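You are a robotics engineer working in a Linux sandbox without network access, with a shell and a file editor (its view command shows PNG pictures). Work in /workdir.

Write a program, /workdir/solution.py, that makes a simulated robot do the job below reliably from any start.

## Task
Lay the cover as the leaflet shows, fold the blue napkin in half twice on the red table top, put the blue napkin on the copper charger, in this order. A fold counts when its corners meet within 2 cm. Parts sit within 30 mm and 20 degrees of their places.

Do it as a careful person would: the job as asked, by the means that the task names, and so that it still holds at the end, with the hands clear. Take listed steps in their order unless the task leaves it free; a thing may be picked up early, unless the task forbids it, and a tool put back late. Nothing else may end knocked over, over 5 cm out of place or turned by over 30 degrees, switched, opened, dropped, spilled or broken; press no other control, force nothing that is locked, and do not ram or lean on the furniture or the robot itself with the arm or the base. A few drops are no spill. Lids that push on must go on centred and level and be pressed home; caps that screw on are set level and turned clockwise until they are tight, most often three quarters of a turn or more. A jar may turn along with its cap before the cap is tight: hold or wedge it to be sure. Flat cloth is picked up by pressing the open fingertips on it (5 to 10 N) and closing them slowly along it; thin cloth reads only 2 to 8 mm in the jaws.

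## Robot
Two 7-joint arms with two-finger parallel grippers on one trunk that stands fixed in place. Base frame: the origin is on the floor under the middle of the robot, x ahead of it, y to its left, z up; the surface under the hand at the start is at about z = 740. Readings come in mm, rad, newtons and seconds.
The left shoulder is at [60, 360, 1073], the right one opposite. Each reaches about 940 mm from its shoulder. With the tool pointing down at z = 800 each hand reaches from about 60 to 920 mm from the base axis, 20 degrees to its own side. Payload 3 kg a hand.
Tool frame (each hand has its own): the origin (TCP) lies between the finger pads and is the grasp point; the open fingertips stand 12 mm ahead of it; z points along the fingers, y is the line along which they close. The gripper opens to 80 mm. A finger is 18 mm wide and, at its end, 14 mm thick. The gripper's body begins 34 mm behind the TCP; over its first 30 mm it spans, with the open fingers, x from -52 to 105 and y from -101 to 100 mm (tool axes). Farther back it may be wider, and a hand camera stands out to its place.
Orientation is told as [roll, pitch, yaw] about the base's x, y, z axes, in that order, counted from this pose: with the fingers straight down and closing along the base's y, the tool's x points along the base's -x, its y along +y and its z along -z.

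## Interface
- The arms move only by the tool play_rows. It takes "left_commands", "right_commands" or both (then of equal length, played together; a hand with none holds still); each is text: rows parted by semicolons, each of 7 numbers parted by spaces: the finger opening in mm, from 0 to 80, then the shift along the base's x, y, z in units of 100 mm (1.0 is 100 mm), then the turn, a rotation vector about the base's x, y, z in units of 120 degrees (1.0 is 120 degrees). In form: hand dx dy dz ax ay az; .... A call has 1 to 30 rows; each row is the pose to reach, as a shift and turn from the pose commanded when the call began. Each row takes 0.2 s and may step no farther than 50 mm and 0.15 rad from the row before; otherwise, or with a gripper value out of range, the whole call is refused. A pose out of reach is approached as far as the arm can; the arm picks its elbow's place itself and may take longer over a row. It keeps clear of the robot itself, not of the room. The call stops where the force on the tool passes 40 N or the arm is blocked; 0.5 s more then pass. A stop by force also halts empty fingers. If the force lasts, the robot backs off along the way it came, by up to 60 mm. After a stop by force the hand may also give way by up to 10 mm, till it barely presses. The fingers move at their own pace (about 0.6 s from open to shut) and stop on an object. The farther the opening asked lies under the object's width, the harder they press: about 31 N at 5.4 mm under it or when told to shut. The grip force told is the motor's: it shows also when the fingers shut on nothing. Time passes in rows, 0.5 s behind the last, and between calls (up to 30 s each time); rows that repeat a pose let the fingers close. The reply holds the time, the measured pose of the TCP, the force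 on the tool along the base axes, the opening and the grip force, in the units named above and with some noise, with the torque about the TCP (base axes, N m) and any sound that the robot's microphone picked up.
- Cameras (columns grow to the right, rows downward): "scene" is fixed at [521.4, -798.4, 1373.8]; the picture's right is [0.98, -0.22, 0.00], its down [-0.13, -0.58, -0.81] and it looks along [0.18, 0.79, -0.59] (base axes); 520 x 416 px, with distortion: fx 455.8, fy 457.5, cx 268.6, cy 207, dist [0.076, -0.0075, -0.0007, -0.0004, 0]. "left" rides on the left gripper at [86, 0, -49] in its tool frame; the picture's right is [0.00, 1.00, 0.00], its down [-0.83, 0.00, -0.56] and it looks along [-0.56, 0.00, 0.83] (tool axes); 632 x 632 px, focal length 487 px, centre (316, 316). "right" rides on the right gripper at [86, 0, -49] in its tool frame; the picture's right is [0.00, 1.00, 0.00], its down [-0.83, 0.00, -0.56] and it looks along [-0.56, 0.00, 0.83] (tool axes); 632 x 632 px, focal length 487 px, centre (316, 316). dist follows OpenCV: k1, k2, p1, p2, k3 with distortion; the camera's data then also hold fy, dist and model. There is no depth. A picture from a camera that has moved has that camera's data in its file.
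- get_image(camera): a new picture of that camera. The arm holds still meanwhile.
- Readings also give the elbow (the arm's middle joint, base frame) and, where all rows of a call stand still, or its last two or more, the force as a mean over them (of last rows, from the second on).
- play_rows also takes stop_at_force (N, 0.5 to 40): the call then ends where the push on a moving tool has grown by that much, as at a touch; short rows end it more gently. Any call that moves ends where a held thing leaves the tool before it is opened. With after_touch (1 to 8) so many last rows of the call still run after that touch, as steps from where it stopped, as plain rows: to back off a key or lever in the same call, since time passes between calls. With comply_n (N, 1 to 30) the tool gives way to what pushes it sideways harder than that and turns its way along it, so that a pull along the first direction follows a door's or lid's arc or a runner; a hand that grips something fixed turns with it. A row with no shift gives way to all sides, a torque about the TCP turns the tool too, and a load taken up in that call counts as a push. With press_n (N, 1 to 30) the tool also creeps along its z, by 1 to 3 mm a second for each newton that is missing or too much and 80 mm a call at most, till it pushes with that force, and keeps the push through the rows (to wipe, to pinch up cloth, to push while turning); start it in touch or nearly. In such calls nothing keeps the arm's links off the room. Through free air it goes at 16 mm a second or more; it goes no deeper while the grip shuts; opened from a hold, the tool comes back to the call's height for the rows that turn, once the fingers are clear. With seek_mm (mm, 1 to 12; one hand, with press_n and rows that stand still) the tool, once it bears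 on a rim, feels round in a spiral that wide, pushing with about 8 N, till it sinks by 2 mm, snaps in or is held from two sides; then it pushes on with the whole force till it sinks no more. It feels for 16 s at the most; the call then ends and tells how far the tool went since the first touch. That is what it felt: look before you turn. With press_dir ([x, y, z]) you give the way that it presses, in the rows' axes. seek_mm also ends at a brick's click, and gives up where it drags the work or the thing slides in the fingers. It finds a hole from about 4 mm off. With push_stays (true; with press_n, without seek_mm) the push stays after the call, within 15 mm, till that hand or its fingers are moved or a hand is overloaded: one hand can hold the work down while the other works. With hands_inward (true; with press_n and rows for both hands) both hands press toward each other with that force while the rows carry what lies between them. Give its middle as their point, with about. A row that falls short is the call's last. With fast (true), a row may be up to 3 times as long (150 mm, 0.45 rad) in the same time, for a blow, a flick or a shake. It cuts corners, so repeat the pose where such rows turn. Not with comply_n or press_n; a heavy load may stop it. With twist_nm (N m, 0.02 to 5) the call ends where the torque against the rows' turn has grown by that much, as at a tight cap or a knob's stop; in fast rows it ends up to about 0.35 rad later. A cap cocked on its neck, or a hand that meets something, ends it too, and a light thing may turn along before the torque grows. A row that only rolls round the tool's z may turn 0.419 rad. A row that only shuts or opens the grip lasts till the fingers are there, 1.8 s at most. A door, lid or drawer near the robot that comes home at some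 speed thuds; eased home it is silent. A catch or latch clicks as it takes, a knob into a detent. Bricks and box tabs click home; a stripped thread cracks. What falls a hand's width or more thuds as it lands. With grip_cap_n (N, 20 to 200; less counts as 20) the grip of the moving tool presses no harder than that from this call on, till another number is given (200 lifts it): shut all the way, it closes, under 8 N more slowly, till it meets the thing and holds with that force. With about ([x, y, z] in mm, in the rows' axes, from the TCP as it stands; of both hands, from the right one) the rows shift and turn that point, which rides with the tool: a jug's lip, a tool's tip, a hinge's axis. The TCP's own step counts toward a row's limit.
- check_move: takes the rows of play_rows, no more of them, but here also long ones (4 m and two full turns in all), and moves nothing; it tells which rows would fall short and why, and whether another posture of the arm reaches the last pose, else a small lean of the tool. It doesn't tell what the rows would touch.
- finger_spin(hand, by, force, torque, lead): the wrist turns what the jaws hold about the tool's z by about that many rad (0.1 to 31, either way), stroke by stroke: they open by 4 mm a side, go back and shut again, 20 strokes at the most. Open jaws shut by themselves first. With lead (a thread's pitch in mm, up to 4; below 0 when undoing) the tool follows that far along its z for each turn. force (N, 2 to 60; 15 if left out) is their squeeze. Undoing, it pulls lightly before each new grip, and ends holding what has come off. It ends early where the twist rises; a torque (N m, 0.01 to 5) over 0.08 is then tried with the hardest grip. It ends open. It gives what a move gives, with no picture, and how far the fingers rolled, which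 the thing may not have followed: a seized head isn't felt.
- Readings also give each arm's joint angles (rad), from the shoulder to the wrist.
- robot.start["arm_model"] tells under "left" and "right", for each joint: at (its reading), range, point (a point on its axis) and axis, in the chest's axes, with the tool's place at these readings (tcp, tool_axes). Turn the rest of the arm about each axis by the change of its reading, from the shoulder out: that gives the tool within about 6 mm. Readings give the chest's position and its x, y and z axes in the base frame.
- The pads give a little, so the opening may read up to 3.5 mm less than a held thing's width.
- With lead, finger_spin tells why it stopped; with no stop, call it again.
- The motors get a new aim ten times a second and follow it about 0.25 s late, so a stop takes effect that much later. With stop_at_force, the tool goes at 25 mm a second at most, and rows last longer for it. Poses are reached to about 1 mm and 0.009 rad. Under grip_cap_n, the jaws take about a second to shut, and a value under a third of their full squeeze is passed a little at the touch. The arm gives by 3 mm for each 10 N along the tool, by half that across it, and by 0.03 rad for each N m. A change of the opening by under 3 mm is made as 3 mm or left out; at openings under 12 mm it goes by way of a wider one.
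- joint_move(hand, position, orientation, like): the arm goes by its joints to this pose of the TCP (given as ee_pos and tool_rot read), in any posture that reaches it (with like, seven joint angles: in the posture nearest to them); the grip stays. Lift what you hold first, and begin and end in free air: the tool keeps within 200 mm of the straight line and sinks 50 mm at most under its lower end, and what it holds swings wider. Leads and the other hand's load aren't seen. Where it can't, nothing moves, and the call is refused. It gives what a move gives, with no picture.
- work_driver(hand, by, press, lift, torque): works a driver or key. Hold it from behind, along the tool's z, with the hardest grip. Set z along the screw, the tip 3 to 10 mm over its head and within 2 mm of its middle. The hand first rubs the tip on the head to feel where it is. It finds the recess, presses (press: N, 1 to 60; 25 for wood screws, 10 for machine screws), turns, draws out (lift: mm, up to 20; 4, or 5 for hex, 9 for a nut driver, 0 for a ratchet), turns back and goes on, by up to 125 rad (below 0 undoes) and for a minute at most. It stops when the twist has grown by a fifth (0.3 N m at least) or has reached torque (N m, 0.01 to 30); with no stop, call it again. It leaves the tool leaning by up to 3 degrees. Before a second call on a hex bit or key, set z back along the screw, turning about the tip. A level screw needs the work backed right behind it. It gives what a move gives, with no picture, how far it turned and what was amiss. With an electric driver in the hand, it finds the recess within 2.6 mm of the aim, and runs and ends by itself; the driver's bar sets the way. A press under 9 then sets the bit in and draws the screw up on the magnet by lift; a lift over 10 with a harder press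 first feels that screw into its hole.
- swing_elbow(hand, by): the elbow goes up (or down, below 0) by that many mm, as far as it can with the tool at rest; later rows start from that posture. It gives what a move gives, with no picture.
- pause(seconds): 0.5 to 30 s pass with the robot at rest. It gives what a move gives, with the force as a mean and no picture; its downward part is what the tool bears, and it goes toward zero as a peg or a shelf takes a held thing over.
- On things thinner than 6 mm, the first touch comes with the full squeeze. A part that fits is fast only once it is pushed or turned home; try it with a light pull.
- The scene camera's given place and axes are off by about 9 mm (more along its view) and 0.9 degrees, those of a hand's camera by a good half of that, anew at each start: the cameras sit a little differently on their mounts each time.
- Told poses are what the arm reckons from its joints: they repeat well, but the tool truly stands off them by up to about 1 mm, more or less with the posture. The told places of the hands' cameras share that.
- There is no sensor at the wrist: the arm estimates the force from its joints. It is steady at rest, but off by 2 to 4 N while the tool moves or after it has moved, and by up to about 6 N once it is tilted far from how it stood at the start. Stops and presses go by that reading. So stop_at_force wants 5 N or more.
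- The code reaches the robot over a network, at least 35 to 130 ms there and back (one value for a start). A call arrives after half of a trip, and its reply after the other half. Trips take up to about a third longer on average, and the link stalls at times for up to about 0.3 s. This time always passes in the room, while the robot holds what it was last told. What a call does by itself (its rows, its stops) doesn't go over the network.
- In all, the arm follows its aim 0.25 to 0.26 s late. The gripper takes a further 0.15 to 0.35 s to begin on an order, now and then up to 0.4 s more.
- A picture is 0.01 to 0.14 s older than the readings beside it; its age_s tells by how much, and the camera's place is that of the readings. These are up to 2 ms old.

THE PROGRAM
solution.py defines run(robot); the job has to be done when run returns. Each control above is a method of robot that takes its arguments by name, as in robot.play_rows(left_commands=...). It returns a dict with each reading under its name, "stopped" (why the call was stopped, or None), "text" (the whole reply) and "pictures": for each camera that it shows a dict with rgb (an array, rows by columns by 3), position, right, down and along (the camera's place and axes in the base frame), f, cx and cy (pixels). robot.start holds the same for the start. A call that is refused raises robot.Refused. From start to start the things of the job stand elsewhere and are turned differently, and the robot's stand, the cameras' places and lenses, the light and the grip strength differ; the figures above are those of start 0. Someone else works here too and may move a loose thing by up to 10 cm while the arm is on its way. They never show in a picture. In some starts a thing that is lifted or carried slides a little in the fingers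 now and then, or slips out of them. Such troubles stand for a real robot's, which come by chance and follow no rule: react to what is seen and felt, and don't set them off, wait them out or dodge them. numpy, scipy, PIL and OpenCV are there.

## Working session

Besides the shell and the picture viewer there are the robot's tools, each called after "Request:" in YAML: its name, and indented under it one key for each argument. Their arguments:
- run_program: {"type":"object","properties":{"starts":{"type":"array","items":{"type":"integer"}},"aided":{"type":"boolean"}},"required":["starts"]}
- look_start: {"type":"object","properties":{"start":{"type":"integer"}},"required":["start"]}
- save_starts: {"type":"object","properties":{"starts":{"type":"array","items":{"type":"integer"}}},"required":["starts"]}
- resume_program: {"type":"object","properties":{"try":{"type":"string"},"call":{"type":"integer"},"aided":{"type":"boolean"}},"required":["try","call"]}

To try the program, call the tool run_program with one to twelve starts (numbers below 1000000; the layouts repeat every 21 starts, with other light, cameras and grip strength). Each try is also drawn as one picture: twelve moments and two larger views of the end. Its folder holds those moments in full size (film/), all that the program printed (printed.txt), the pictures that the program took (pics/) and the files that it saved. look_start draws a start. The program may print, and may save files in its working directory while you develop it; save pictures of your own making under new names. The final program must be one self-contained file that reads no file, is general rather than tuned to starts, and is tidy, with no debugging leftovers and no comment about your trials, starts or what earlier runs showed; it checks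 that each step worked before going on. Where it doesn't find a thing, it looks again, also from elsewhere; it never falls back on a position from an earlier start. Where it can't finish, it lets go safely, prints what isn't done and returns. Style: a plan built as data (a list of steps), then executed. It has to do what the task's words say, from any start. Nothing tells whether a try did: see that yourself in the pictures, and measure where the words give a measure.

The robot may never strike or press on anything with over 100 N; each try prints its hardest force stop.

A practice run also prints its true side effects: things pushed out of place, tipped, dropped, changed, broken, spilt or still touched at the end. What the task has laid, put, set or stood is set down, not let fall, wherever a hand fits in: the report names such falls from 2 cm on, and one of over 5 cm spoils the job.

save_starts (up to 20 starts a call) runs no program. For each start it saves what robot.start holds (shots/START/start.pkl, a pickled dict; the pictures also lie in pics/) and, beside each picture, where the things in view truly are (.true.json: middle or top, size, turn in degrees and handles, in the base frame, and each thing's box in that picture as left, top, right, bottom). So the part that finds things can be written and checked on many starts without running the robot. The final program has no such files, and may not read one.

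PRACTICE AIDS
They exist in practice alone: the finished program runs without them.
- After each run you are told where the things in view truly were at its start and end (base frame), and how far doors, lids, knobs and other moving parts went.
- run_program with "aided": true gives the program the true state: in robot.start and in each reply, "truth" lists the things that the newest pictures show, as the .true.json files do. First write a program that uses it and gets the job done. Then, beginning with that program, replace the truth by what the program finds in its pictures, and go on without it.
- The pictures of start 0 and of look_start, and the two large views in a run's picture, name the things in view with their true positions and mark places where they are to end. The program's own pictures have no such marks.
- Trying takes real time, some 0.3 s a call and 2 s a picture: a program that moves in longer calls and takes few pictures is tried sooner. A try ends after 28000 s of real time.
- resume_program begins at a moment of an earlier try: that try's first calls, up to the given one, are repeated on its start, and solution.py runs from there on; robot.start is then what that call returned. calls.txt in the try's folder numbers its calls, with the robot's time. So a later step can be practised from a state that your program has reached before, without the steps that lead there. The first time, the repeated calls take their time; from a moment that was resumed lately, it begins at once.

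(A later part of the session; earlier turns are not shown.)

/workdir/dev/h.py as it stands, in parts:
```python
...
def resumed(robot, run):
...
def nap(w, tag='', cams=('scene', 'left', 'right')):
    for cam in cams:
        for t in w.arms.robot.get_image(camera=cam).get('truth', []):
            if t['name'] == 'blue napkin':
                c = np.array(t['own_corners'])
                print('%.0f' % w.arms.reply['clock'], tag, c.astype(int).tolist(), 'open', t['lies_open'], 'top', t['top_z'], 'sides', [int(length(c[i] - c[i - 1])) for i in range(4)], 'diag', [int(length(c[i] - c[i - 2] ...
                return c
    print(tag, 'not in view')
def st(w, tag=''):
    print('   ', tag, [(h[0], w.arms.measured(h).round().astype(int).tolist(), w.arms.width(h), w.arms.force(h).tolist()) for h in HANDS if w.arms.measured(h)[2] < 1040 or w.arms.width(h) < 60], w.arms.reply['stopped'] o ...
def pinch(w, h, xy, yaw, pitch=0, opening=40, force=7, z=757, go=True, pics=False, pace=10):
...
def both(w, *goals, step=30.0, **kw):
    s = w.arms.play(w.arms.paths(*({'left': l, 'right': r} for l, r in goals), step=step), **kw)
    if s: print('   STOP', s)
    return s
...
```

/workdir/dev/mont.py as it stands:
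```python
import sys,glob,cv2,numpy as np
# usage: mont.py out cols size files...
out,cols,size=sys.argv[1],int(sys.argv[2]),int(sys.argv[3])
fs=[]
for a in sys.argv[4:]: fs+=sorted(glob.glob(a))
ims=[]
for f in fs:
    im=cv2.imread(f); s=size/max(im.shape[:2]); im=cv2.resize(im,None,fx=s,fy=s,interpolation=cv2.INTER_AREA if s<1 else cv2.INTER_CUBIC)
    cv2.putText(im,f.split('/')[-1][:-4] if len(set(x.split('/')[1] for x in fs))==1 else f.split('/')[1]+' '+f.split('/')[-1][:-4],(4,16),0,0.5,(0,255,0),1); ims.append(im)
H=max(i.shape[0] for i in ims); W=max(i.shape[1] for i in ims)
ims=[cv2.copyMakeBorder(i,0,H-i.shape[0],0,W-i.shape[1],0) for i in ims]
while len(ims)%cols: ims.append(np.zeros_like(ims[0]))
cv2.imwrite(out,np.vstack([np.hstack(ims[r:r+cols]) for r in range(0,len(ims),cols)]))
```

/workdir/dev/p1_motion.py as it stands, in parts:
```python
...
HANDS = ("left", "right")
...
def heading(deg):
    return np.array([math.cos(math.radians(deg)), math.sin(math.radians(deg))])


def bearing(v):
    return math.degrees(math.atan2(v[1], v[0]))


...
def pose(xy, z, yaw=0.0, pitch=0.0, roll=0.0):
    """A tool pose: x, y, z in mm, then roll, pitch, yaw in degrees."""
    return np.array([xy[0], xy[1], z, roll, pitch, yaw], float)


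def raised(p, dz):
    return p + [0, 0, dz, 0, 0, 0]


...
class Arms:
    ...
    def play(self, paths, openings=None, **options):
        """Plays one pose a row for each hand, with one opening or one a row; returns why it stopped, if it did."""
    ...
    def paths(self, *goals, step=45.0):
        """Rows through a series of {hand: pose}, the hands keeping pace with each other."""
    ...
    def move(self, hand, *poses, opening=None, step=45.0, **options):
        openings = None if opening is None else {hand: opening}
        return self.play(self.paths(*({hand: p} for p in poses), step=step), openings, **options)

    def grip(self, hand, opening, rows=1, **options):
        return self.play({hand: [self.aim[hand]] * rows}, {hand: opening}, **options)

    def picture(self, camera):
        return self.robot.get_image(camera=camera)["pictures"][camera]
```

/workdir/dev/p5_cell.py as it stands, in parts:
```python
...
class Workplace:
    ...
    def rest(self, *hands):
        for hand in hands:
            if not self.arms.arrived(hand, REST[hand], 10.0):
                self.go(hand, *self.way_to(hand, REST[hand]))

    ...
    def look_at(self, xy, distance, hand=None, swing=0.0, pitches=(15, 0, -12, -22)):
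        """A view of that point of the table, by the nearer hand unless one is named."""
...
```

View /workdir/tmp/a.png

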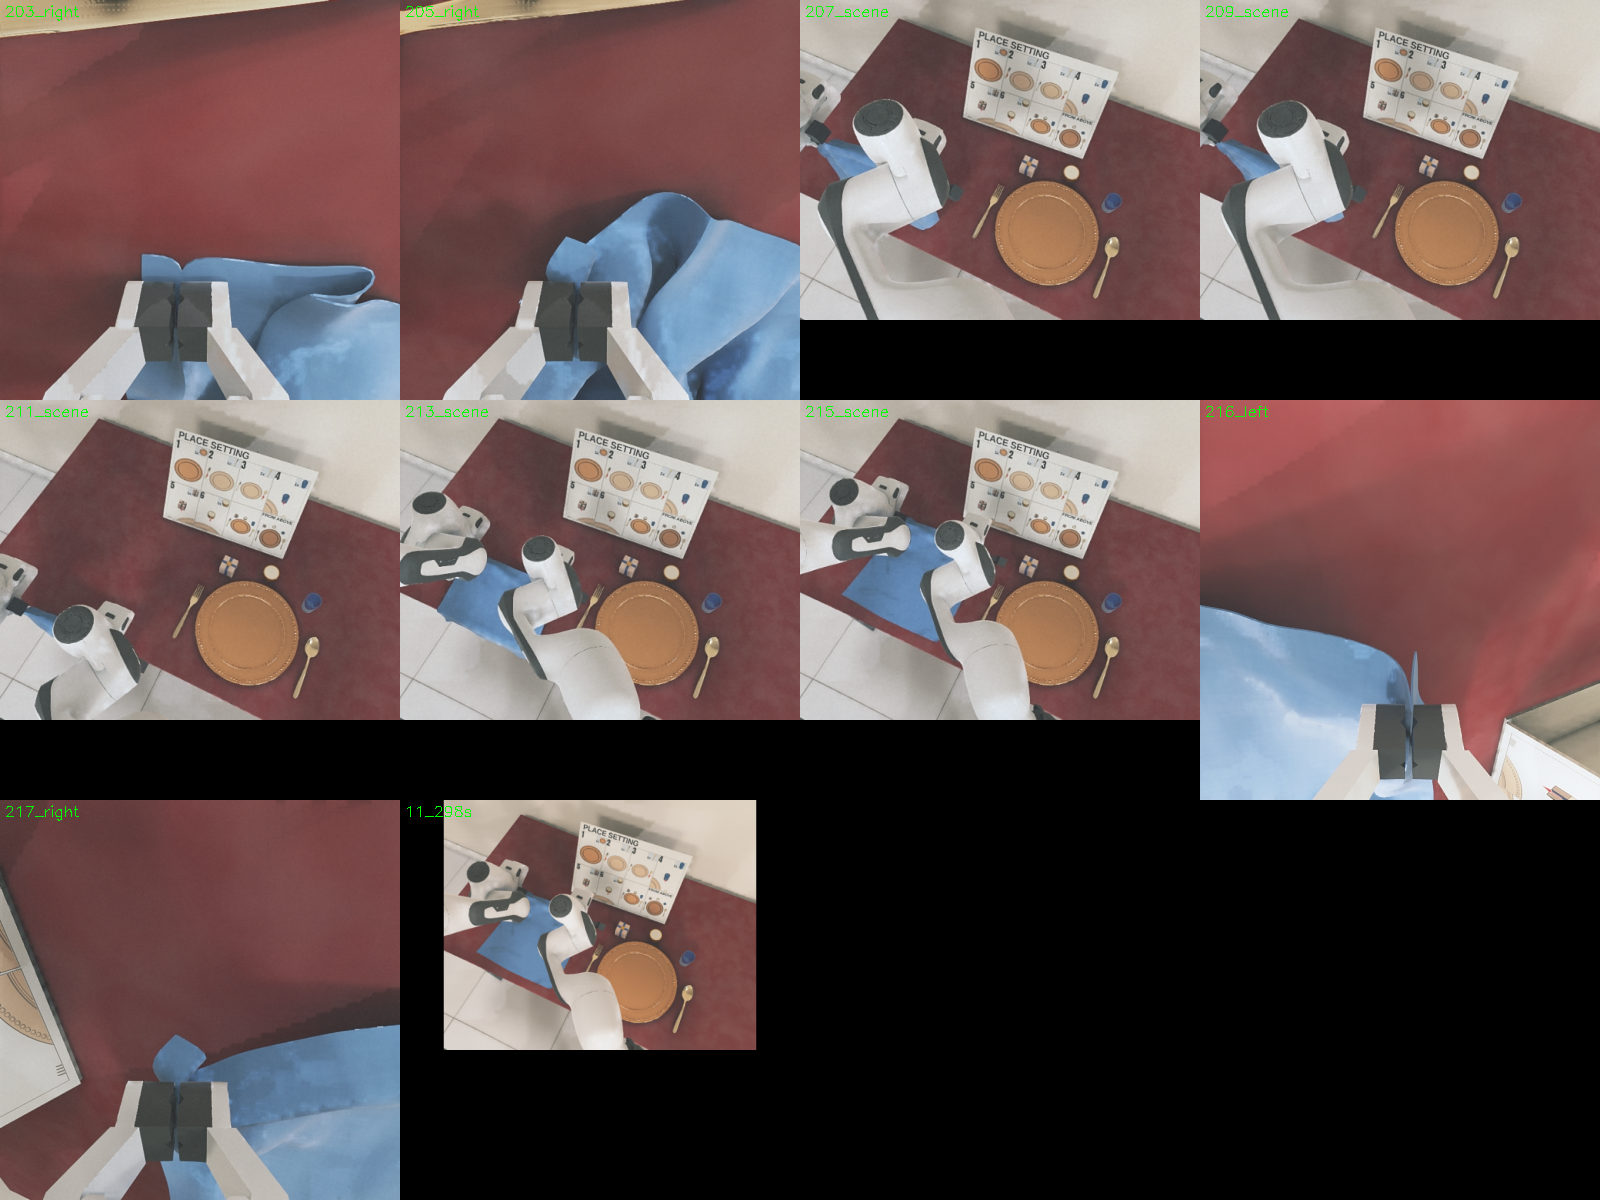

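```bash
cd /workdir && tail -5 runs/025_start13/calls.txt; cat > dev/e10.py <<'E'


def run(robot):
    w = resumed(robot, '015_start13'); g = w.arms
    g.opening = {h: 0.0 for h in HANDS}
    both(w, (pose((740, 410), 850, 270, 0, 15), pose((740, 116), 850, 90, 0, -15)), step=10)
    st(w); c = nap(w, 'wide')
    C, D = c[0][:2], c[3][:2]
    e = heading(bearing(C - D)); f = heading(bearing(C - D) - 90); m = (C + D) / 2; yaw = bearing(e)
    def at(d, z, half=147): return pose(m + d * f + half * e, z, yaw + 180), pose(m + d * f - half * e, z, yaw)
    both(w, at(165, 885), step=15); st(w); nap(w, 'apex')
    both(w, at(90, 830), step=15); st(w); nap(w, 'over')
    both(w, at(40, 785), step=10); st(w); nap(w, 'near'); g.picture('left'); g.picture('right')
    both(w, at(20, 760), step=8); st(w); nap(w, 'down'); g.picture('left'); g.picture('right')
    g.play({h: [g.aim[h]] * 2 for h in HANDS}, {h: 30 for h in HANDS}); nap(w, 'open'); g.picture('left'); g.picture('right')
    both(w, at(20, 830), step=12); st(w); nap(w, 'free'); g.picture('left'); g.picture('right')
    w.rest('right'); w.look_at(m + 90 * f, 420, 'left'); nap(w, 'end')
E
./mk.sh p1_motion.py p2_view.py p3_parts.py p4_table.py p5_cell.py p6_cover.py p7_cloth.py h.py e10.py
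```

```text
179 296.1 s get_image
180 298.2 s play_rows
181 298.2 s get_image
182 298.3 s get_image
183 298.3 s get_image
1272 ../solution.py
```

Request:
resume_program:
  try: "runs/025_start13"
  call: 180
  aided: true

```text
start 13: the program ran to its end; ended at 320 s after 26 calls; force stops 0; side effects: none; picture: runs/026_start13/film.png
truly, at the start (base frame, mm): dessert fork middle [850.0, 287.0, 746.0], turned -96.0 degrees; dessert spoon middle [761.0, 247.0, 747.0], turned -101.0 degrees; blue shot glass middle [680.0, 106.0, 774.0], turned -60.0 degrees; pink favour box middle [670.0, -462.0, 761.0], turned -80.0 degrees; gold tea light middle [842.0, -21.0, 755.0], turned -86.0 degrees; blue napkin middle [588.0, 220.0, 758.0], its own corners [[619.0, 304.0, 742.0], [673.0, 174.0, 741.0], [638.0, 104.0, 741.0], [505.0, 228.0, 741.0]], 29% lying open; red table top top [810.0, 0.0, 740.0], turned -90.0 degrees; cover charger top [650.0, -170.0, 745.0], turned -90.0 degrees; copper charger middle [650.0, -170.0, 747.0], turned -90.0 degrees
truly, at the end (base frame, mm): dessert fork middle [630.0, 12.0, 746.0], turned -2.0 degrees; dessert spoon middle [625.0, -359.0, 747.0], turned 0.0 degrees; blue shot glass middle [796.0, -312.0, 774.0], turned -151.0 degrees; pink favour box middle [809.0, -44.0, 761.0], turned -91.0 degrees; gold tea light middle [843.0, -173.0, 755.0], turned -86.0 degrees; blue napkin middle [566.0, 272.0, 743.0], its own corners [[483.0, 436.0, 742.0], [526.0, 437.0, 745.0], [544.0, 109.0, 757.0], [506.0, 108.0, 745.0]], 46% lying open; red table top top [810.0, 0.0, 740.0], turned -90.0 degrees; cover charger top [650.0, -170.0, 745.0], turned -90.0 degrees
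     [('l', [740, 410, 849, 15, 0, -90], 2.3, [0.9, -0.9, -1.3]), ('r', [740, 117, 850, -15, 0, 90], 1.8, [0.8, -1.1, -1.4])] 
300 wide [[491, 435, 742], [749, 427, 825], [749, 102, 827], [498, 108, 745]] open 0.8 top 851.0 sides [327, 271, 325, 264] diag [429, 413]
     [('l', [656, 422, 885, 0, 0, -89], 2.3, [0.5, -1.2, -1.6]), ('r', [662, 128, 885, 0, 0, 92], 1.8, [0.9, -0.9, 0.6])] 
302 apex [[485, 436, 742], [657, 439, 859], [670, 113, 864], [502, 109, 745]] open 0.55 top 886.0 sides [327, 208, 326, 205] diag [391, 381]
     [('l', [581, 420, 830, 0, 0, -89], 2.3, [0.2, -0.3, 0.0]), ('r', [586, 127, 830, 0, 0, 92], 1.8, [1.4, 2.4, 0.6])] 
304 over [[485, 436, 742], [584, 437, 804], [594, 112, 809], [502, 109, 745]] open 0.49 top 831.0 sides [327, 116, 325, 112] diag [348, 343]
     [('l', [532, 419, 785, 0, 0, -89], 2.3, [0.6, 0.0, -1.1]), ('r', [537, 126, 785, 0, 0, 92], 1.8, [2.2, 1.2, 0.9])] 
306 near [[485, 436, 742], [538, 436, 761], [546, 110, 766], [502, 109, 745]] open 0.47 top 785.0 sides [327, 56, 326, 48] diag [332, 329]
     [('l', [511, 418, 760, 0, 0, -89], 2.3, [0.5, -0.8, -0.6]), ('r', [517, 126, 760, 0, 0, 92], 1.8, [0.4, 1.6, 0.4])] 
307 down [[483, 436, 742], [524, 436, 742], [528, 110, 748], [502, 109, 745]] open 0.46 top 762.0 sides [327, 41, 326, 26] diag [329, 327]
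309 open [[483, 436, 742], [526, 436, 745], [543, 110, 747], [507, 108, 745]] open 0.46 top 762.0 sides [328, 43, 326, 36] diag [331, 328]
     [('l', [511, 418, 829, 0, 0, -89], 30.4, [0.4, 0.5, -0.6]), ('r', [517, 125, 830, 0, 0, 92], 29.9, [1.4, 0.7, -0.4])] 
311 free [[483, 436, 742], [526, 437, 745], [544, 109, 757], [506, 108, 745]] open 0.46 top 762.0 sides [328, 43, 328, 39] diag [332, 329]
320 end [[483, 436, 742], [526, 437, 745], [544, 109, 757], [506, 108, 745]] open 0.46 top 762.0 sides [328, 43, 328, 39] diag [332, 329]
```

```bash
cd /workdir && python3 dev/mont.py tmp/a.png 5 340 'runs/026_start13/pics/*left.png' 'runs/026_start13/pics/*right.png'
```

```text
(no output)
```

View /workdir/tmp/a.png

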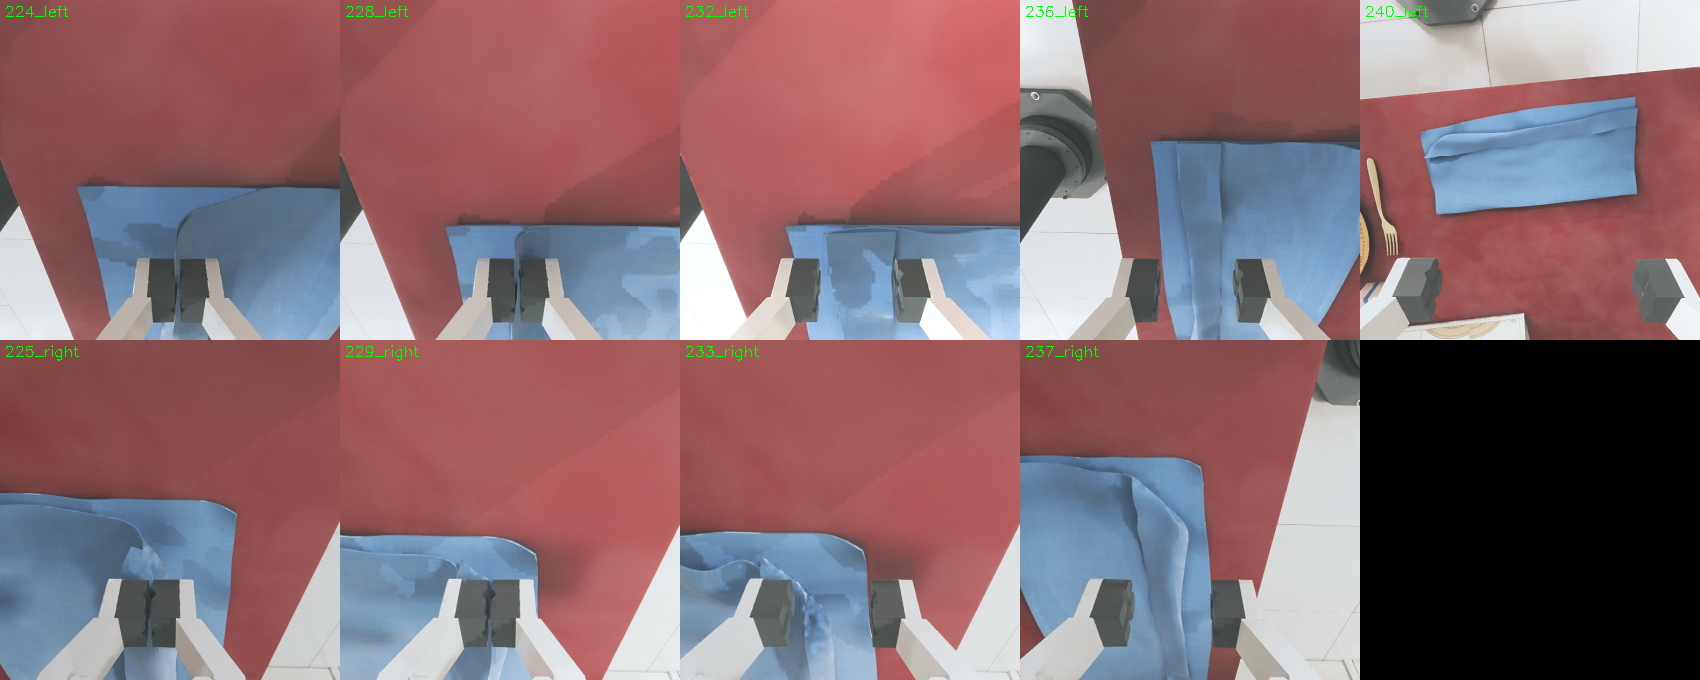

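```bash
cd /workdir && python3 - <<'E'
import cv2,numpy as np
a=cv2.imread('runs/026_start13/pics/225_right.png')[260:440,320:500]
b=cv2.imread('runs/026_start13/pics/237_right.png')[190:370,210:390]
c=cv2.imread('runs/026_start13/pics/240_left.png')[140:420,90:560]
cv2.imwrite('tmp/a.png',np.hstack([cv2.resize(a,(450,450),interpolation=cv2.INTER_CUBIC),cv2.resize(b,(450,450),interpolation=cv2.INTER_CUBIC),cv2.resize(c,(755,450),interpolation=cv2.INTER_CUBIC)]))
E
```

```text
(no output)
```

View /workdir/tmp/a.png

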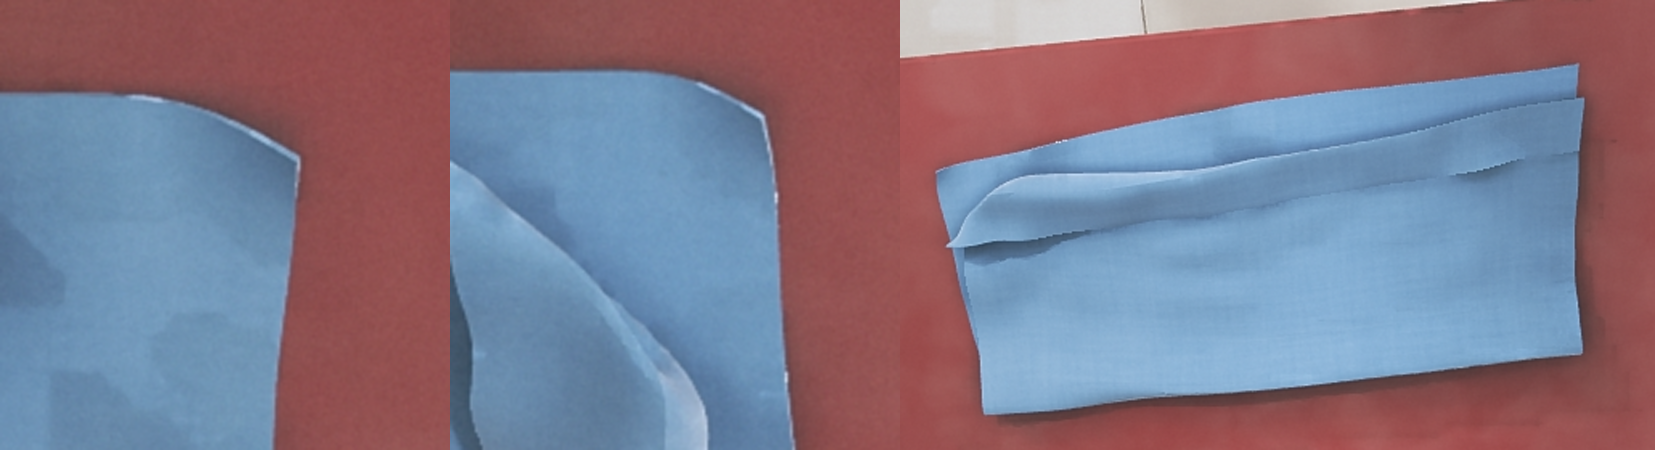

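```bash
cd /workdir && cat >> dev/h.py <<'E'
def pinch2(w, pl, pr, opening=40, force=7, pace=10):
    g = w.arms
    g.play(g.paths({'left': raised(pl, 50), 'right': raised(pr, 50)}), {h: opening for h in HANDS})
    both(w, (pl, pr), step=25)
    g.play({h: [g.aim[h]] * 4 for h in HANDS}, press_n=force)
    os_ = [*np.arange(opening - pace, 10, -pace), 0]
    g.play({h: [g.aim[h]] * len(os_) for h in HANDS}, {h: os_ for h in HANDS}, press_n=force)
    st(w, 'pinched')
def pics(w):
    w.arms.picture('left'); w.arms.picture('right')
E
cat > dev/e10.py <<'E'


def run(robot):
    w = resumed(robot, '015_start13'); g = w.arms
    g.opening = {h: 0.0 for h in HANDS}
    def at(x, z, r=20, yl=410, yr=114): return pose((x, yl), z, 270, 0, r), pose((x, yr), z, 90, 0, -r)
    both(w, at(760, 820), at(785, 790), step=10); st(w); nap(w, 'far'); pics(w)
    both(w, at(785, 775), at(772, 760), step=6); st(w); nap(w, 'down'); pics(w)
    g.play({h: [g.aim[h]] * 2 for h in HANDS}, {h: 20 for h in HANDS}); nap(w, 'open'); pics(w)
    both(w, at(765, 830), step=12); st(w); c = nap(w, 'free'); pics(w)
    ml, mr = (c[0] + c[1])[:2] / 2, (c[2] + c[3])[:2] / 2
    e = heading(bearing(ml - mr)); yaw = bearing(e)
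    pinch2(w, pose(ml - 16 * e, 757, yaw + 180), pose(mr + 16 * e, 757, yaw)); pics(w)
    def at(x, z): return pose((x, ml[1] - 16), z, 270), pose((x, mr[1] + 16), z, 90)
    both(w, at(ml[0], 800), step=15); st(w); nap(w, 'lift'); pics(w)
    both(w, at(ml[0], 930), step=20); st(w); nap(w, 'hang')
    both(w, at(500, 925), at(560, 880), at(650, 790), at(690, 765), at(700, 758), step=15); st(w); nap(w, 'laid'); pics(w)
    g.play({h: [g.aim[h]] * 2 for h in HANDS}, {h: 20 for h in HANDS})
    both(w, at(705, 830), step=12); st(w); c = nap(w, 'free'); pics(w)
    w.rest('right'); w.look_at(np.array([620, 260]), 420, 'left'); nap(w, 'end')
E
./mk.sh p1_motion.py p2_view.py p3_parts.py p4_table.py p5_cell.py p6_cover.py p7_cloth.py h.py e10.py
```

```text
1285 ../solution.py
```

Request:
resume_program:
  try: "runs/025_start13"
  call: 180
  aided: true

```text
start 13: the program ran to its end; ended at 338 s after 41 calls; force stops 0; side effects: none; picture: runs/027_start13/film.png
truly, at the start (base frame, mm): dessert fork middle [850.0, 287.0, 746.0], turned -96.0 degrees; dessert spoon middle [761.0, 247.0, 747.0], turned -101.0 degrees; blue shot glass middle [680.0, 106.0, 774.0], turned -60.0 degrees; pink favour box middle [670.0, -462.0, 761.0], turned -80.0 degrees; gold tea light middle [842.0, -21.0, 755.0], turned -86.0 degrees; blue napkin middle [588.0, 220.0, 758.0], its own corners [[619.0, 304.0, 742.0], [673.0, 174.0, 741.0], [638.0, 104.0, 741.0], [505.0, 228.0, 741.0]], 29% lying open; red table top top [810.0, 0.0, 740.0], turned -90.0 degrees; cover charger top [650.0, -170.0, 745.0], turned -90.0 degrees; copper charger middle [650.0, -170.0, 747.0], turned -90.0 degrees
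truly, at the end (base frame, mm): dessert fork middle [630.0, 12.0, 746.0], turned -2.0 degrees; dessert spoon middle [625.0, -359.0, 747.0], turned 0.0 degrees; blue shot glass middle [796.0, -312.0, 774.0], turned -151.0 degrees; pink favour box middle [809.0, -44.0, 761.0], turned -91.0 degrees; gold tea light middle [843.0, -173.0, 755.0], turned -86.0 degrees; blue napkin middle [625.0, 266.0, 742.0], its own corners [[546.0, 438.0, 743.0], [550.0, 430.0, 741.0], [552.0, 98.0, 741.0], [547.0, 108.0, 744.0]], 50% lying open; red table top top [810.0, 0.0, 740.0], turned -90.0 degrees; cover charger top [650.0, -170.0, 745.0], turned -90.0 degrees
90], 1.8, [1.8, 0.2, -0.6])] 
300 far [[498, 439, 742], [791, 426, 775], [783, 99, 781], [500, 112, 745]] open 0.88 top 804.0 sides [327, 295, 327, 285] diag [445, 429]
   STOP fell short ['right hand out of reach, approached as far as the arm can: row 2 (row 2: the arm is stretched; short by 7.0 mm and 0.0 rad)'] {'left': ([781.0, 410.0, 791.0, 20.0, 0.0, -90.0], [772.0, 410.0, 760.0, 20.0, 0.0, -90.0]), 'right': ([773.0, 112.0, 800.0, -20.0, 0.0, 90.0], [772.0, 114.0, 760.0, -20.0, 0.0, 90.0])}
   STOP fell short
     [('l', [781, 410, 791, 20, 0, -90], 2.3, [0.0, 0.4, -1.2]), ('r', [773, 112, 800, -20, 0, 90], 1.8, [1.2, -0.3, 0.0])] 
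301 down [[498, 439, 742], [793, 427, 768], [783, 98, 777], [500, 112, 745]] open 0.88 top 800.0 sides [327, 296, 329, 285] diag [445, 430]
303 open [[499, 439, 742], [829, 424, 741], [822, 98, 745], [500, 112, 745]] open 0.96 top 750.0 sides [327, 330, 326, 322] diag [469, 453]
     [('l', [764, 410, 830, 20, 0, -90], 20.5, [-0.7, -0.1, -1.0]), ('r', [765, 114, 829, -20, 0, 90], 20.0, [0.6, -0.5, 1.1])] 
304 free [[499, 439, 742], [829, 424, 741], [822, 98, 745], [500, 112, 745]] open 0.96 top 750.0 sides [327, 330, 326, 322] diag [469, 453]
    pinched [('l', [665, 416, 754, 0, 0, -90], 2.1, [-0.8, 0.4, 7.1]), ('r', [662, 122, 753, 0, 0, 89], 2.3, [-0.7, 1.4, 5.8])] 
     [('l', [663, 415, 796, -1, 0, -90], 2.1, [0.9, -1.2, -1.1]), ('r', [663, 120, 795, 0, 0, 90], 2.1, [2.3, -0.4, 0.6])] 
316 lift [[521, 436, 742], [800, 429, 741], [800, 99, 742], [528, 108, 745]] open 0.83 top 797.0 sides [328, 279, 330, 272] diag [437, 420]
     [('l', [664, 415, 930, 0, 0, -90], 2.1, [0.5, -0.8, 0.8]), ('r', [664, 121, 930, 0, 1, 90], 2.1, [1.2, -0.3, 0.3])] 
318 hang [[663, 436, 763], [671, 429, 767], [672, 98, 768], [669, 109, 766]] open 0.09 top 931.0 sides [327, 11, 331, 11] diag [338, 320]
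     [('l', [700, 416, 759, 0, 0, -90], 2.1, [0.2, 0.5, 0.6]), ('r', [697, 123, 760, 0, 0, 91], 2.3, [1.0, 0.7, 1.9])] 
326 laid [[546, 438, 743], [550, 430, 741], [552, 98, 741], [547, 108, 744]] open 0.49 top 761.0 sides [330, 9, 332, 11] diag [340, 322]
     [('l', [705, 415, 830, 0, 0, -90], 20.0, [0.6, 0.4, -0.8]), ('r', [705, 122, 830, 0, 0, 90], 20.2, [2.6, 2.9, -1.2])] 
329 free [[546, 438, 743], [550, 430, 741], [552, 98, 741], [547, 108, 744]] open 0.5 top 757.0 sides [330, 9, 332, 11] diag [340, 322]
338 end [[546, 438, 743], [550, 430, 741], [552, 98, 741], [547, 108, 744]] open 0.5 top 757.0 sides [330, 9, 332, 11] diag [340, 322]
```

```bash
cd /workdir && python3 dev/mont.py tmp/a.png 6 280 'runs/027_start13/pics/*left.png' 'runs/027_start13/pics/*right.png'
```

```text
(no output)
```

View /workdir/tmp/a.png

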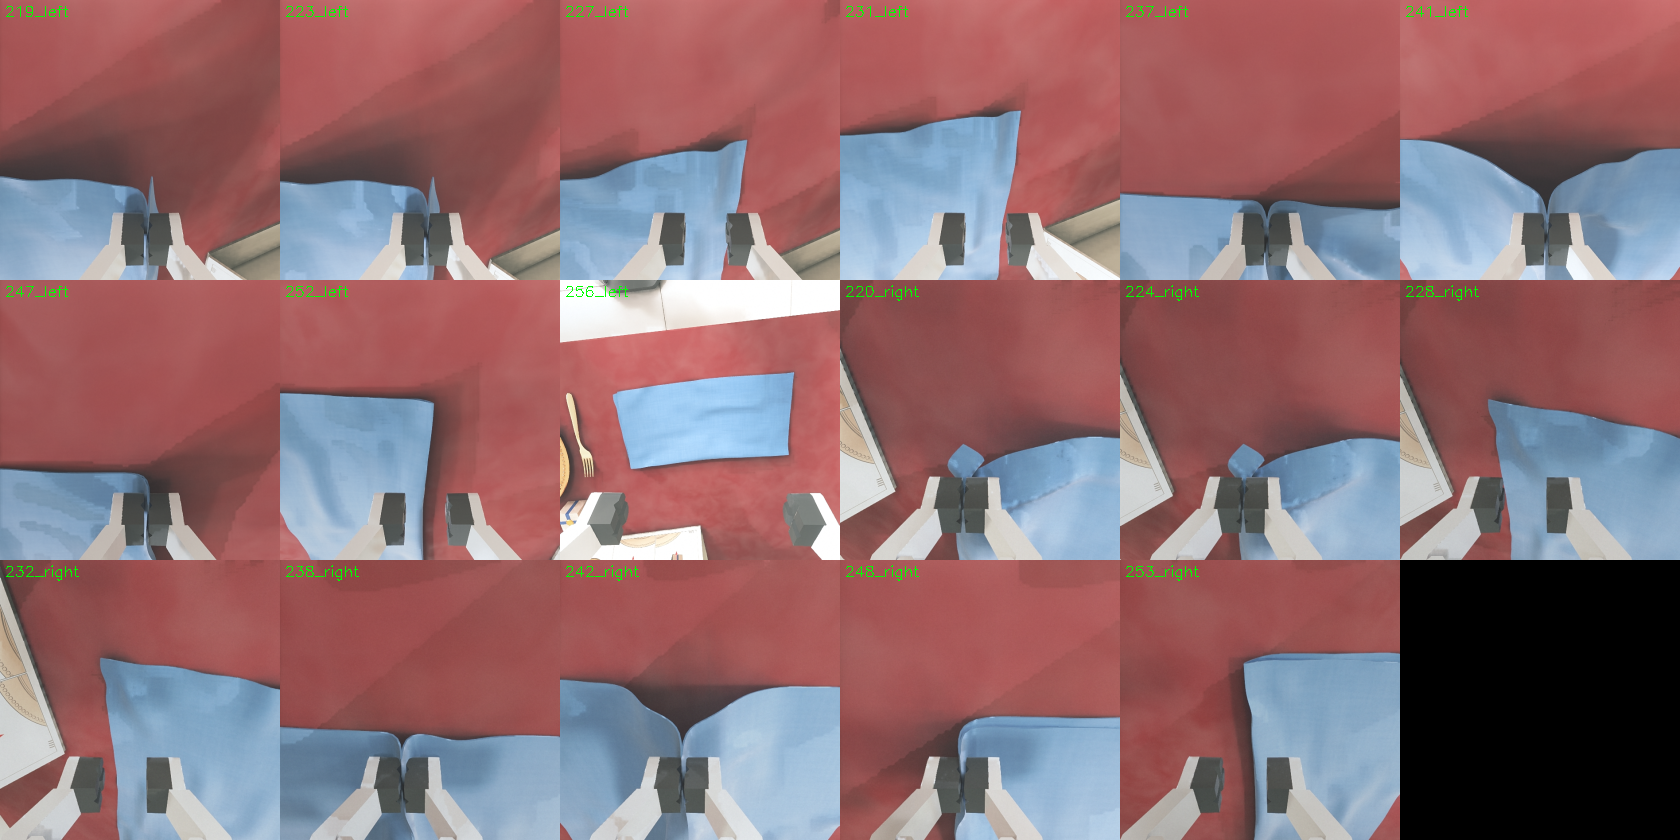

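```bash
cd /workdir; tail -2 runs/027_start13/calls.txt; cat > dev/e10.py <<'E'


def run(robot):
    w = resumed(robot, '015_start13'); g = w.arms; h = 'left'
    m = np.array([630., 268])
    pinch(w, h, m, 0, opening=50, force=8, z=760, pics=True)
    g.move(h, pose(m, 800, 0), step=15); st(w); nap(w, 'lift'); g.picture(h)
    g.move(h, pose(m, 930, 0), step=20); st(w); nap(w, 'hang'); g.picture(h)
    g.move(h, pose(m + [0, 80], 925, 0), pose(m + [0, 20], 880, 0), pose(m + [0, -70], 790, 0), pose(m + [0, -110], 768, 0), pose(m + [0, -120], 762, 0), step=15)
    st(w); nap(w, 'laid'); g.picture(h)
    g.grip(h, 25, rows=2); g.move(h, raised(g.aim[h], 70), step=12); nap(w, 'free'); g.picture(h)
    w.look_at(np.array([630, 230]), 330, 'left'); nap(w, 'end')
E
./mk.sh p1_motion.py p2_view.py p3_parts.py p4_table.py p5_cell.py p6_cover.py p7_cloth.py h.py e10.py
```

```text
220 337.6 s get_image
221 337.7 s get_image
1277 ../solution.py
```

Request:
resume_program:
  try: "runs/027_start13"
  call: 219
  aided: true

```text
start 13: the program ran to its end; ended at 364 s after 22 calls; force stops 0; side effects: none; picture: runs/028_start13/film.png
truly, at the start (base frame, mm): dessert fork middle [850.0, 287.0, 746.0], turned -96.0 degrees; dessert spoon middle [761.0, 247.0, 747.0], turned -101.0 degrees; blue shot glass middle [680.0, 106.0, 774.0], turned -60.0 degrees; pink favour box middle [670.0, -462.0, 761.0], turned -80.0 degrees; gold tea light middle [842.0, -21.0, 755.0], turned -86.0 degrees; blue napkin middle [588.0, 220.0, 758.0], its own corners [[619.0, 304.0, 742.0], [673.0, 174.0, 741.0], [638.0, 104.0, 741.0], [505.0, 228.0, 741.0]], 29% lying open; red table top top [810.0, 0.0, 740.0], turned -90.0 degrees; cover charger top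 [650.0, -170.0, 745.0], turned -90.0 degrees; copper charger middle [650.0, -170.0, 747.0], turned -90.0 degrees
truly, at the end (base frame, mm): dessert fork middle [630.0, 12.0, 746.0], turned -2.0 degrees; dessert spoon middle [625.0, -359.0, 747.0], turned 0.0 degrees; blue shot glass middle [796.0, -312.0, 774.0], turned -151.0 degrees; pink favour box middle [809.0, -44.0, 761.0], turned -91.0 degrees; gold tea light middle [843.0, -173.0, 755.0], turned -86.0 degrees; blue napkin middle [631.0, 242.0, 753.0], its own corners [[543.0, 306.0, 758.0], [624.0, 374.0, 741.0], [649.0, 176.0, 741.0], [560.0, 277.0, 741.0]], 26% lying open; red table top top [810.0, 0.0, 740.0], turned -90.0 degrees; cover charger top [650.0, -170.0, 745.0], turned -90.0 degrees
    pinched [('l', [631, 268, 754, 0, 0, 0], 2.1, [-0.5, -1.0, 8.5]), ('r', [430, -430, 1050, 0, 0, 0], 20.2, [0.1, 1.2, -0.1])] 
     [('l', [628, 268, 795, 0, 1, 0], 2.1, [-0.7, -0.2, -1.0]), ('r', [430, -430, 1050, 0, 0, 0], 20.2, [-0.2, 1.2, 0.5])] 
351 lift [[540, 415, 744], [552, 426, 741], [555, 103, 741], [544, 134, 744]] open 0.46 top 796.0 sides [281, 16, 323, 33] diag [312, 292]
     [('l', [630, 268, 930, 0, 0, 0], 2.1, [0.8, 0.6, -1.5]), ('r', [431, -430, 1050, 0, 0, 0], 20.2, [-0.1, 0.7, -0.1])] 
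353 hang [[557, 291, 757], [605, 378, 742], [621, 151, 741], [562, 257, 762]] open 0.2 top 931.0 sides [34, 100, 227, 123] diag [154, 129]
     [('l', [630, 148, 763, 0, 0, 0], 2.1, [-0.6, 0.2, -1.4]), ('r', [430, -430, 1050, 0, 0, 0], 20.2, [-0.8, 1.7, 0.1])] 
359 laid [[543, 304, 758], [625, 374, 741], [648, 176, 741], [560, 277, 741]] open 0.25 top 794.0 sides [36, 109, 199, 133] diag [166, 116]
362 free [[543, 306, 758], [624, 374, 741], [649, 176, 741], [560, 277, 741]] open 0.26 top 794.0 sides [37, 107, 199, 134] diag [168, 116]
364 end [[543, 306, 758], [624, 374, 741], [649, 176, 741], [560, 277, 741]] open 0.26 top 794.0 sides [37, 107, 199, 134] diag [168, 116]
```

```bash
cd /workdir; python3 dev/mont.py tmp/a.png 4 350 'runs/028_start13/pics/*left.png'
```

```text
(no output)
```

View /workdir/tmp/a.png

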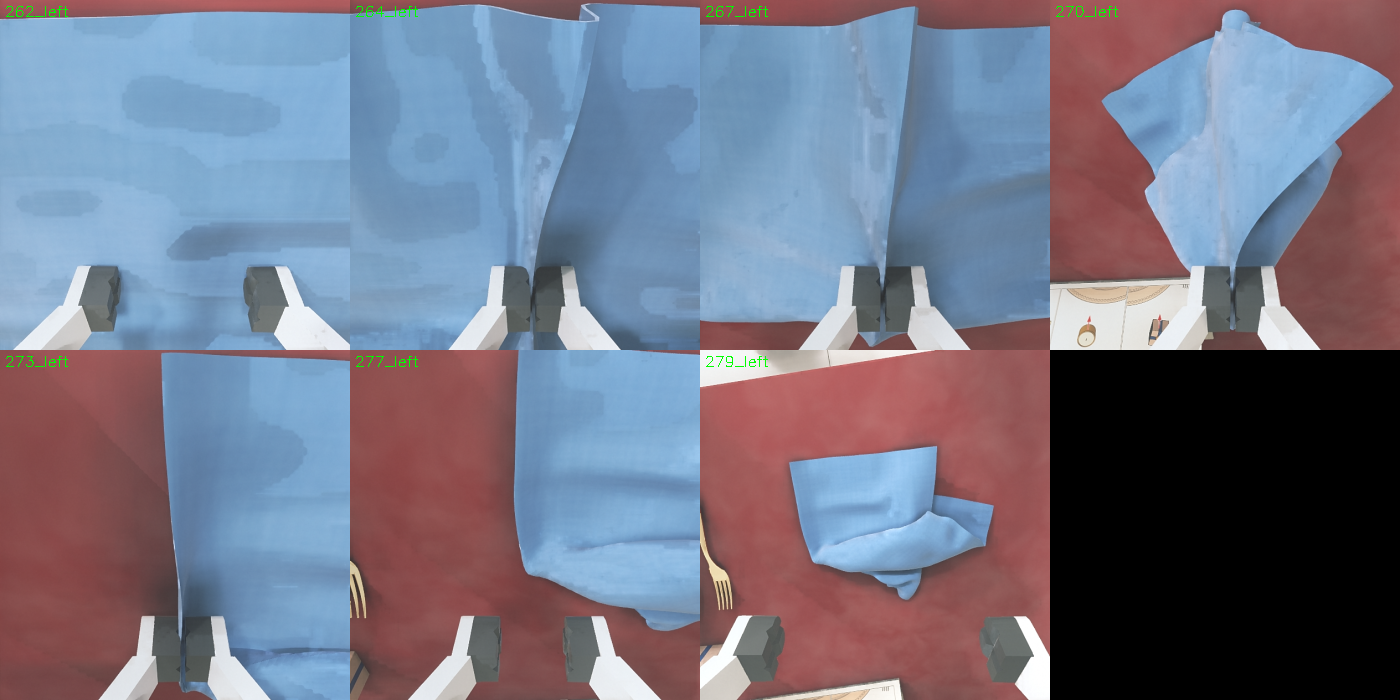

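```bash
cd /workdir && cat > dev/e10.py <<'E'


def run(robot):
    w = resumed(robot, '015_start13'); g = w.arms; h = 'left'
    V = [((562, 268), 0, 40, 10, 4), ((562, 350), 0, 40, 18, 10), ((562, 186), 0, 40, 28, 10), ((551, 268), 0, 50, 10, 10), ((698, 268), 0, 40, 8, 10),
         ((563, 322), -90, 50, 8, 10), ((630, 420), 0, 50, 8, 10), ((630, 212), 0, 76, 10, 10)]
    for xy, yaw, o, f, pace in V:
        p = pose(xy, 760, yaw)
        if g.aim[h][2] < 830: g.move(h, raised(p, 40), opening=o)
        pinch(w, h, xy, yaw, opening=o, force=f, z=760, pace=pace, go=g.aim[h][2] > 830)
        g.picture(h)
        g.grip(h, o, rows=2, press_n=5); g.move(h, raised(g.aim[h], 40))
    nap(w, 'end')
E
./mk.sh p1_motion.py p2_view.py p3_parts.py p4_table.py p5_cell.py p6_cover.py p7_cloth.py h.py e10.py; sed -i 's/if w.arms.measured(h)\[2\] < 1040 or w.arms.width(h) < 60/if w.arms.measured(h)[2] < 1040 or w.arms.width(h) < 10/' dev/h.py;  ./mk.sh p1_motion.py p2_view.py p3_parts.py p4_table.py p5_cell.py p6_cover.py p7_cloth.py h.py e10.py
```

```text
1278 ../solution.py
1278 ../solution.py
```

Request:
resume_program:
  try: "runs/027_start13"
  call: 219
  aided: true

```text
start 13: the program ran to its end; ended at 438 s after 57 calls; force stops 0; side effects: none; picture: runs/029_start13/film.png
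truly, at the start (base frame, mm): dessert fork middle [850.0, 287.0, 746.0], turned -96.0 degrees; dessert spoon middle [761.0, 247.0, 747.0], turned -101.0 degrees; blue shot glass middle [680.0, 106.0, 774.0], turned -60.0 degrees; pink favour box middle [670.0, -462.0, 761.0], turned -80.0 degrees; gold tea light middle [842.0, -21.0, 755.0], turned -86.0 degrees; blue napkin middle [588.0, 220.0, 758.0], its own corners [[619.0, 304.0, 742.0], [673.0, 174.0, 741.0], [638.0, 104.0, 741.0], [505.0, 228.0, 741.0]], 29% lying open; red table top top [810.0, 0.0, 740.0], turned -90.0 degrees; cover charger top [650.0, -170.0, 745.0], turned -90.0 degrees; copper charger middle [650.0, -170.0, 747.0], turned -90.0 degrees
truly, at the end (base frame, mm): dessert fork middle [630.0, 12.0, 746.0], turned -2.0 degrees; dessert spoon middle [625.0, -359.0, 747.0], turned 0.0 degrees; blue shot glass middle [796.0, -312.0, 774.0], turned -151.0 degrees; pink favour box middle [809.0, -44.0, 761.0], turned -91.0 degrees; gold tea light middle [843.0, -173.0, 755.0], turned -86.0 degrees; blue napkin middle [619.0, 278.0, 743.0], its own corners [[524.0, 431.0, 743.0], [559.0, 440.0, 741.0], [548.0, 118.0, 741.0], [532.0, 136.0, 743.0]], 49% lying open; red table top top [810.0, 0.0, 740.0], turned -90.0 degrees; cover charger top [650.0, -170.0, 745.0], turned -90.0 degrees; copper charger middle [650.0, -170.0, 747.0], turned -90.0 degrees; leaflet middle [996.0, 26.0, 873.0], turned -86.0 degrees
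    pinched [('l', [563, 268, 754, 0, 0, 0], 2.3, [1.1, -0.4, 10.1])] 
    pinched [('l', [565, 349, 754, 0, 0, 0], 1.8, [-0.3, -1.9, 17.9])] 
    pinched [('l', [567, 186, 754, 0, 0, 0], 5.5, [-1.0, 2.5, 28.2])] 
    pinched [('l', [553, 267, 754, 0, 0, 0], 2.8, [-0.3, -0.4, 10.6])] 
    pinched [('l', [699, 267, 754, 0, 0, 0], 6.2, [0.0, -1.3, 6.6])] 
    pinched [('l', [565, 322, 754, 0, 0, -90], 9.9, [1.1, -0.3, 8.3])] 
    pinched [('l', [631, 420, 754, 0, 0, 0], 3.5, [0.4, -1.2, 8.8])] 
    pinched [('l', [632, 212, 754, 0, 0, 0], 3.5, [-0.9, 1.7, 9.4])] 
438 end [[524, 431, 743], [559, 440, 741], [548, 118, 741], [532, 136, 743]] open 0.49 top 757.0 sides [295, 36, 322, 24] diag [313, 305]
```

```bash
cd /workdir; python3 dev/mont.py tmp/a.png 4 350 'runs/029_start13/pics/*left.png'
```

```text
(no output)
```

View /workdir/tmp/a.png

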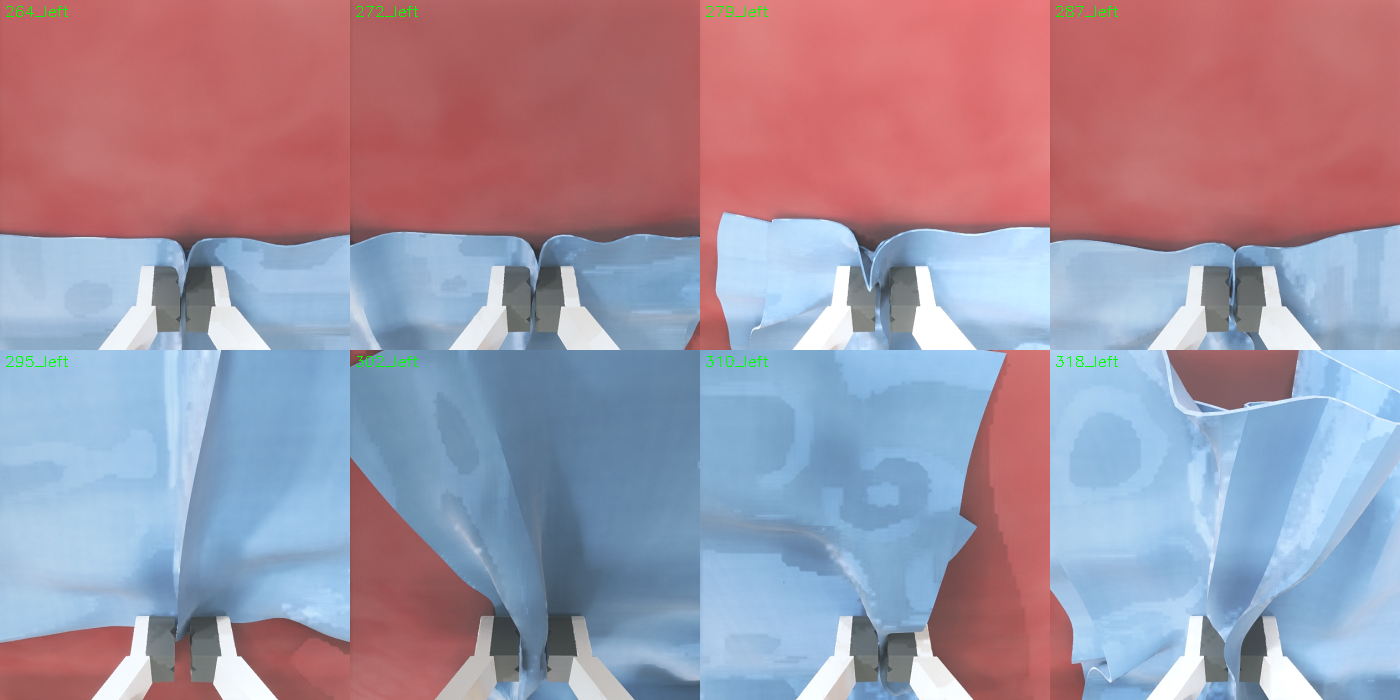

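```bash
cd /workdir && cat > dev/e10.py <<'E'


def run(robot):
    w = resumed(robot, '015_start13'); g = w.arms; h = 'left'
    pinch(w, h, (696, 268), 0, opening=50, force=8, z=760)
    g.move(h, raised(g.aim[h], 20), step=10); g.picture(h); nap(w, 'tent')
    g.move(h, raised(g.aim[h], -15), step=10); g.grip(h, 40); g.picture(h)
    g.move(h, raised(g.aim[h], 40)); nap(w, 'left')
    m = np.array([632., 268])
    g.move(h, pose(m, 800, 0)); g.picture(h)
    pinch(w, h, m, 0, opening=40, force=8, z=760, pics=True, go=False)
    g.move(h, pose(m, 800, 0), step=15); st(w); nap(w, 'lift'); g.picture(h)
    g.move(h, pose(m, 930, 0), step=20); st(w); nap(w, 'hang'); g.picture(h)
    g.move(h, pose(m + [0, 80], 925, 0), pose(m + [0, 20], 880, 0), pose(m + [0, -70], 790, 0), pose(m + [0, -110], 768, 0), pose(m + [0, -120], 762, 0), step=15)
    st(w); nap(w, 'laid'); g.picture(h)
    g.grip(h, 25, rows=2); g.move(h, raised(g.aim[h], 70), step=12); nap(w, 'free'); g.picture(h)
    w.look_at(np.array([630, 230]), 330, 'left'); nap(w, 'end')
E
./mk.sh p1_motion.py p2_view.py p3_parts.py p4_table.py p5_cell.py p6_cover.py p7_cloth.py h.py e10.py
```

```text
1282 ../solution.py
```

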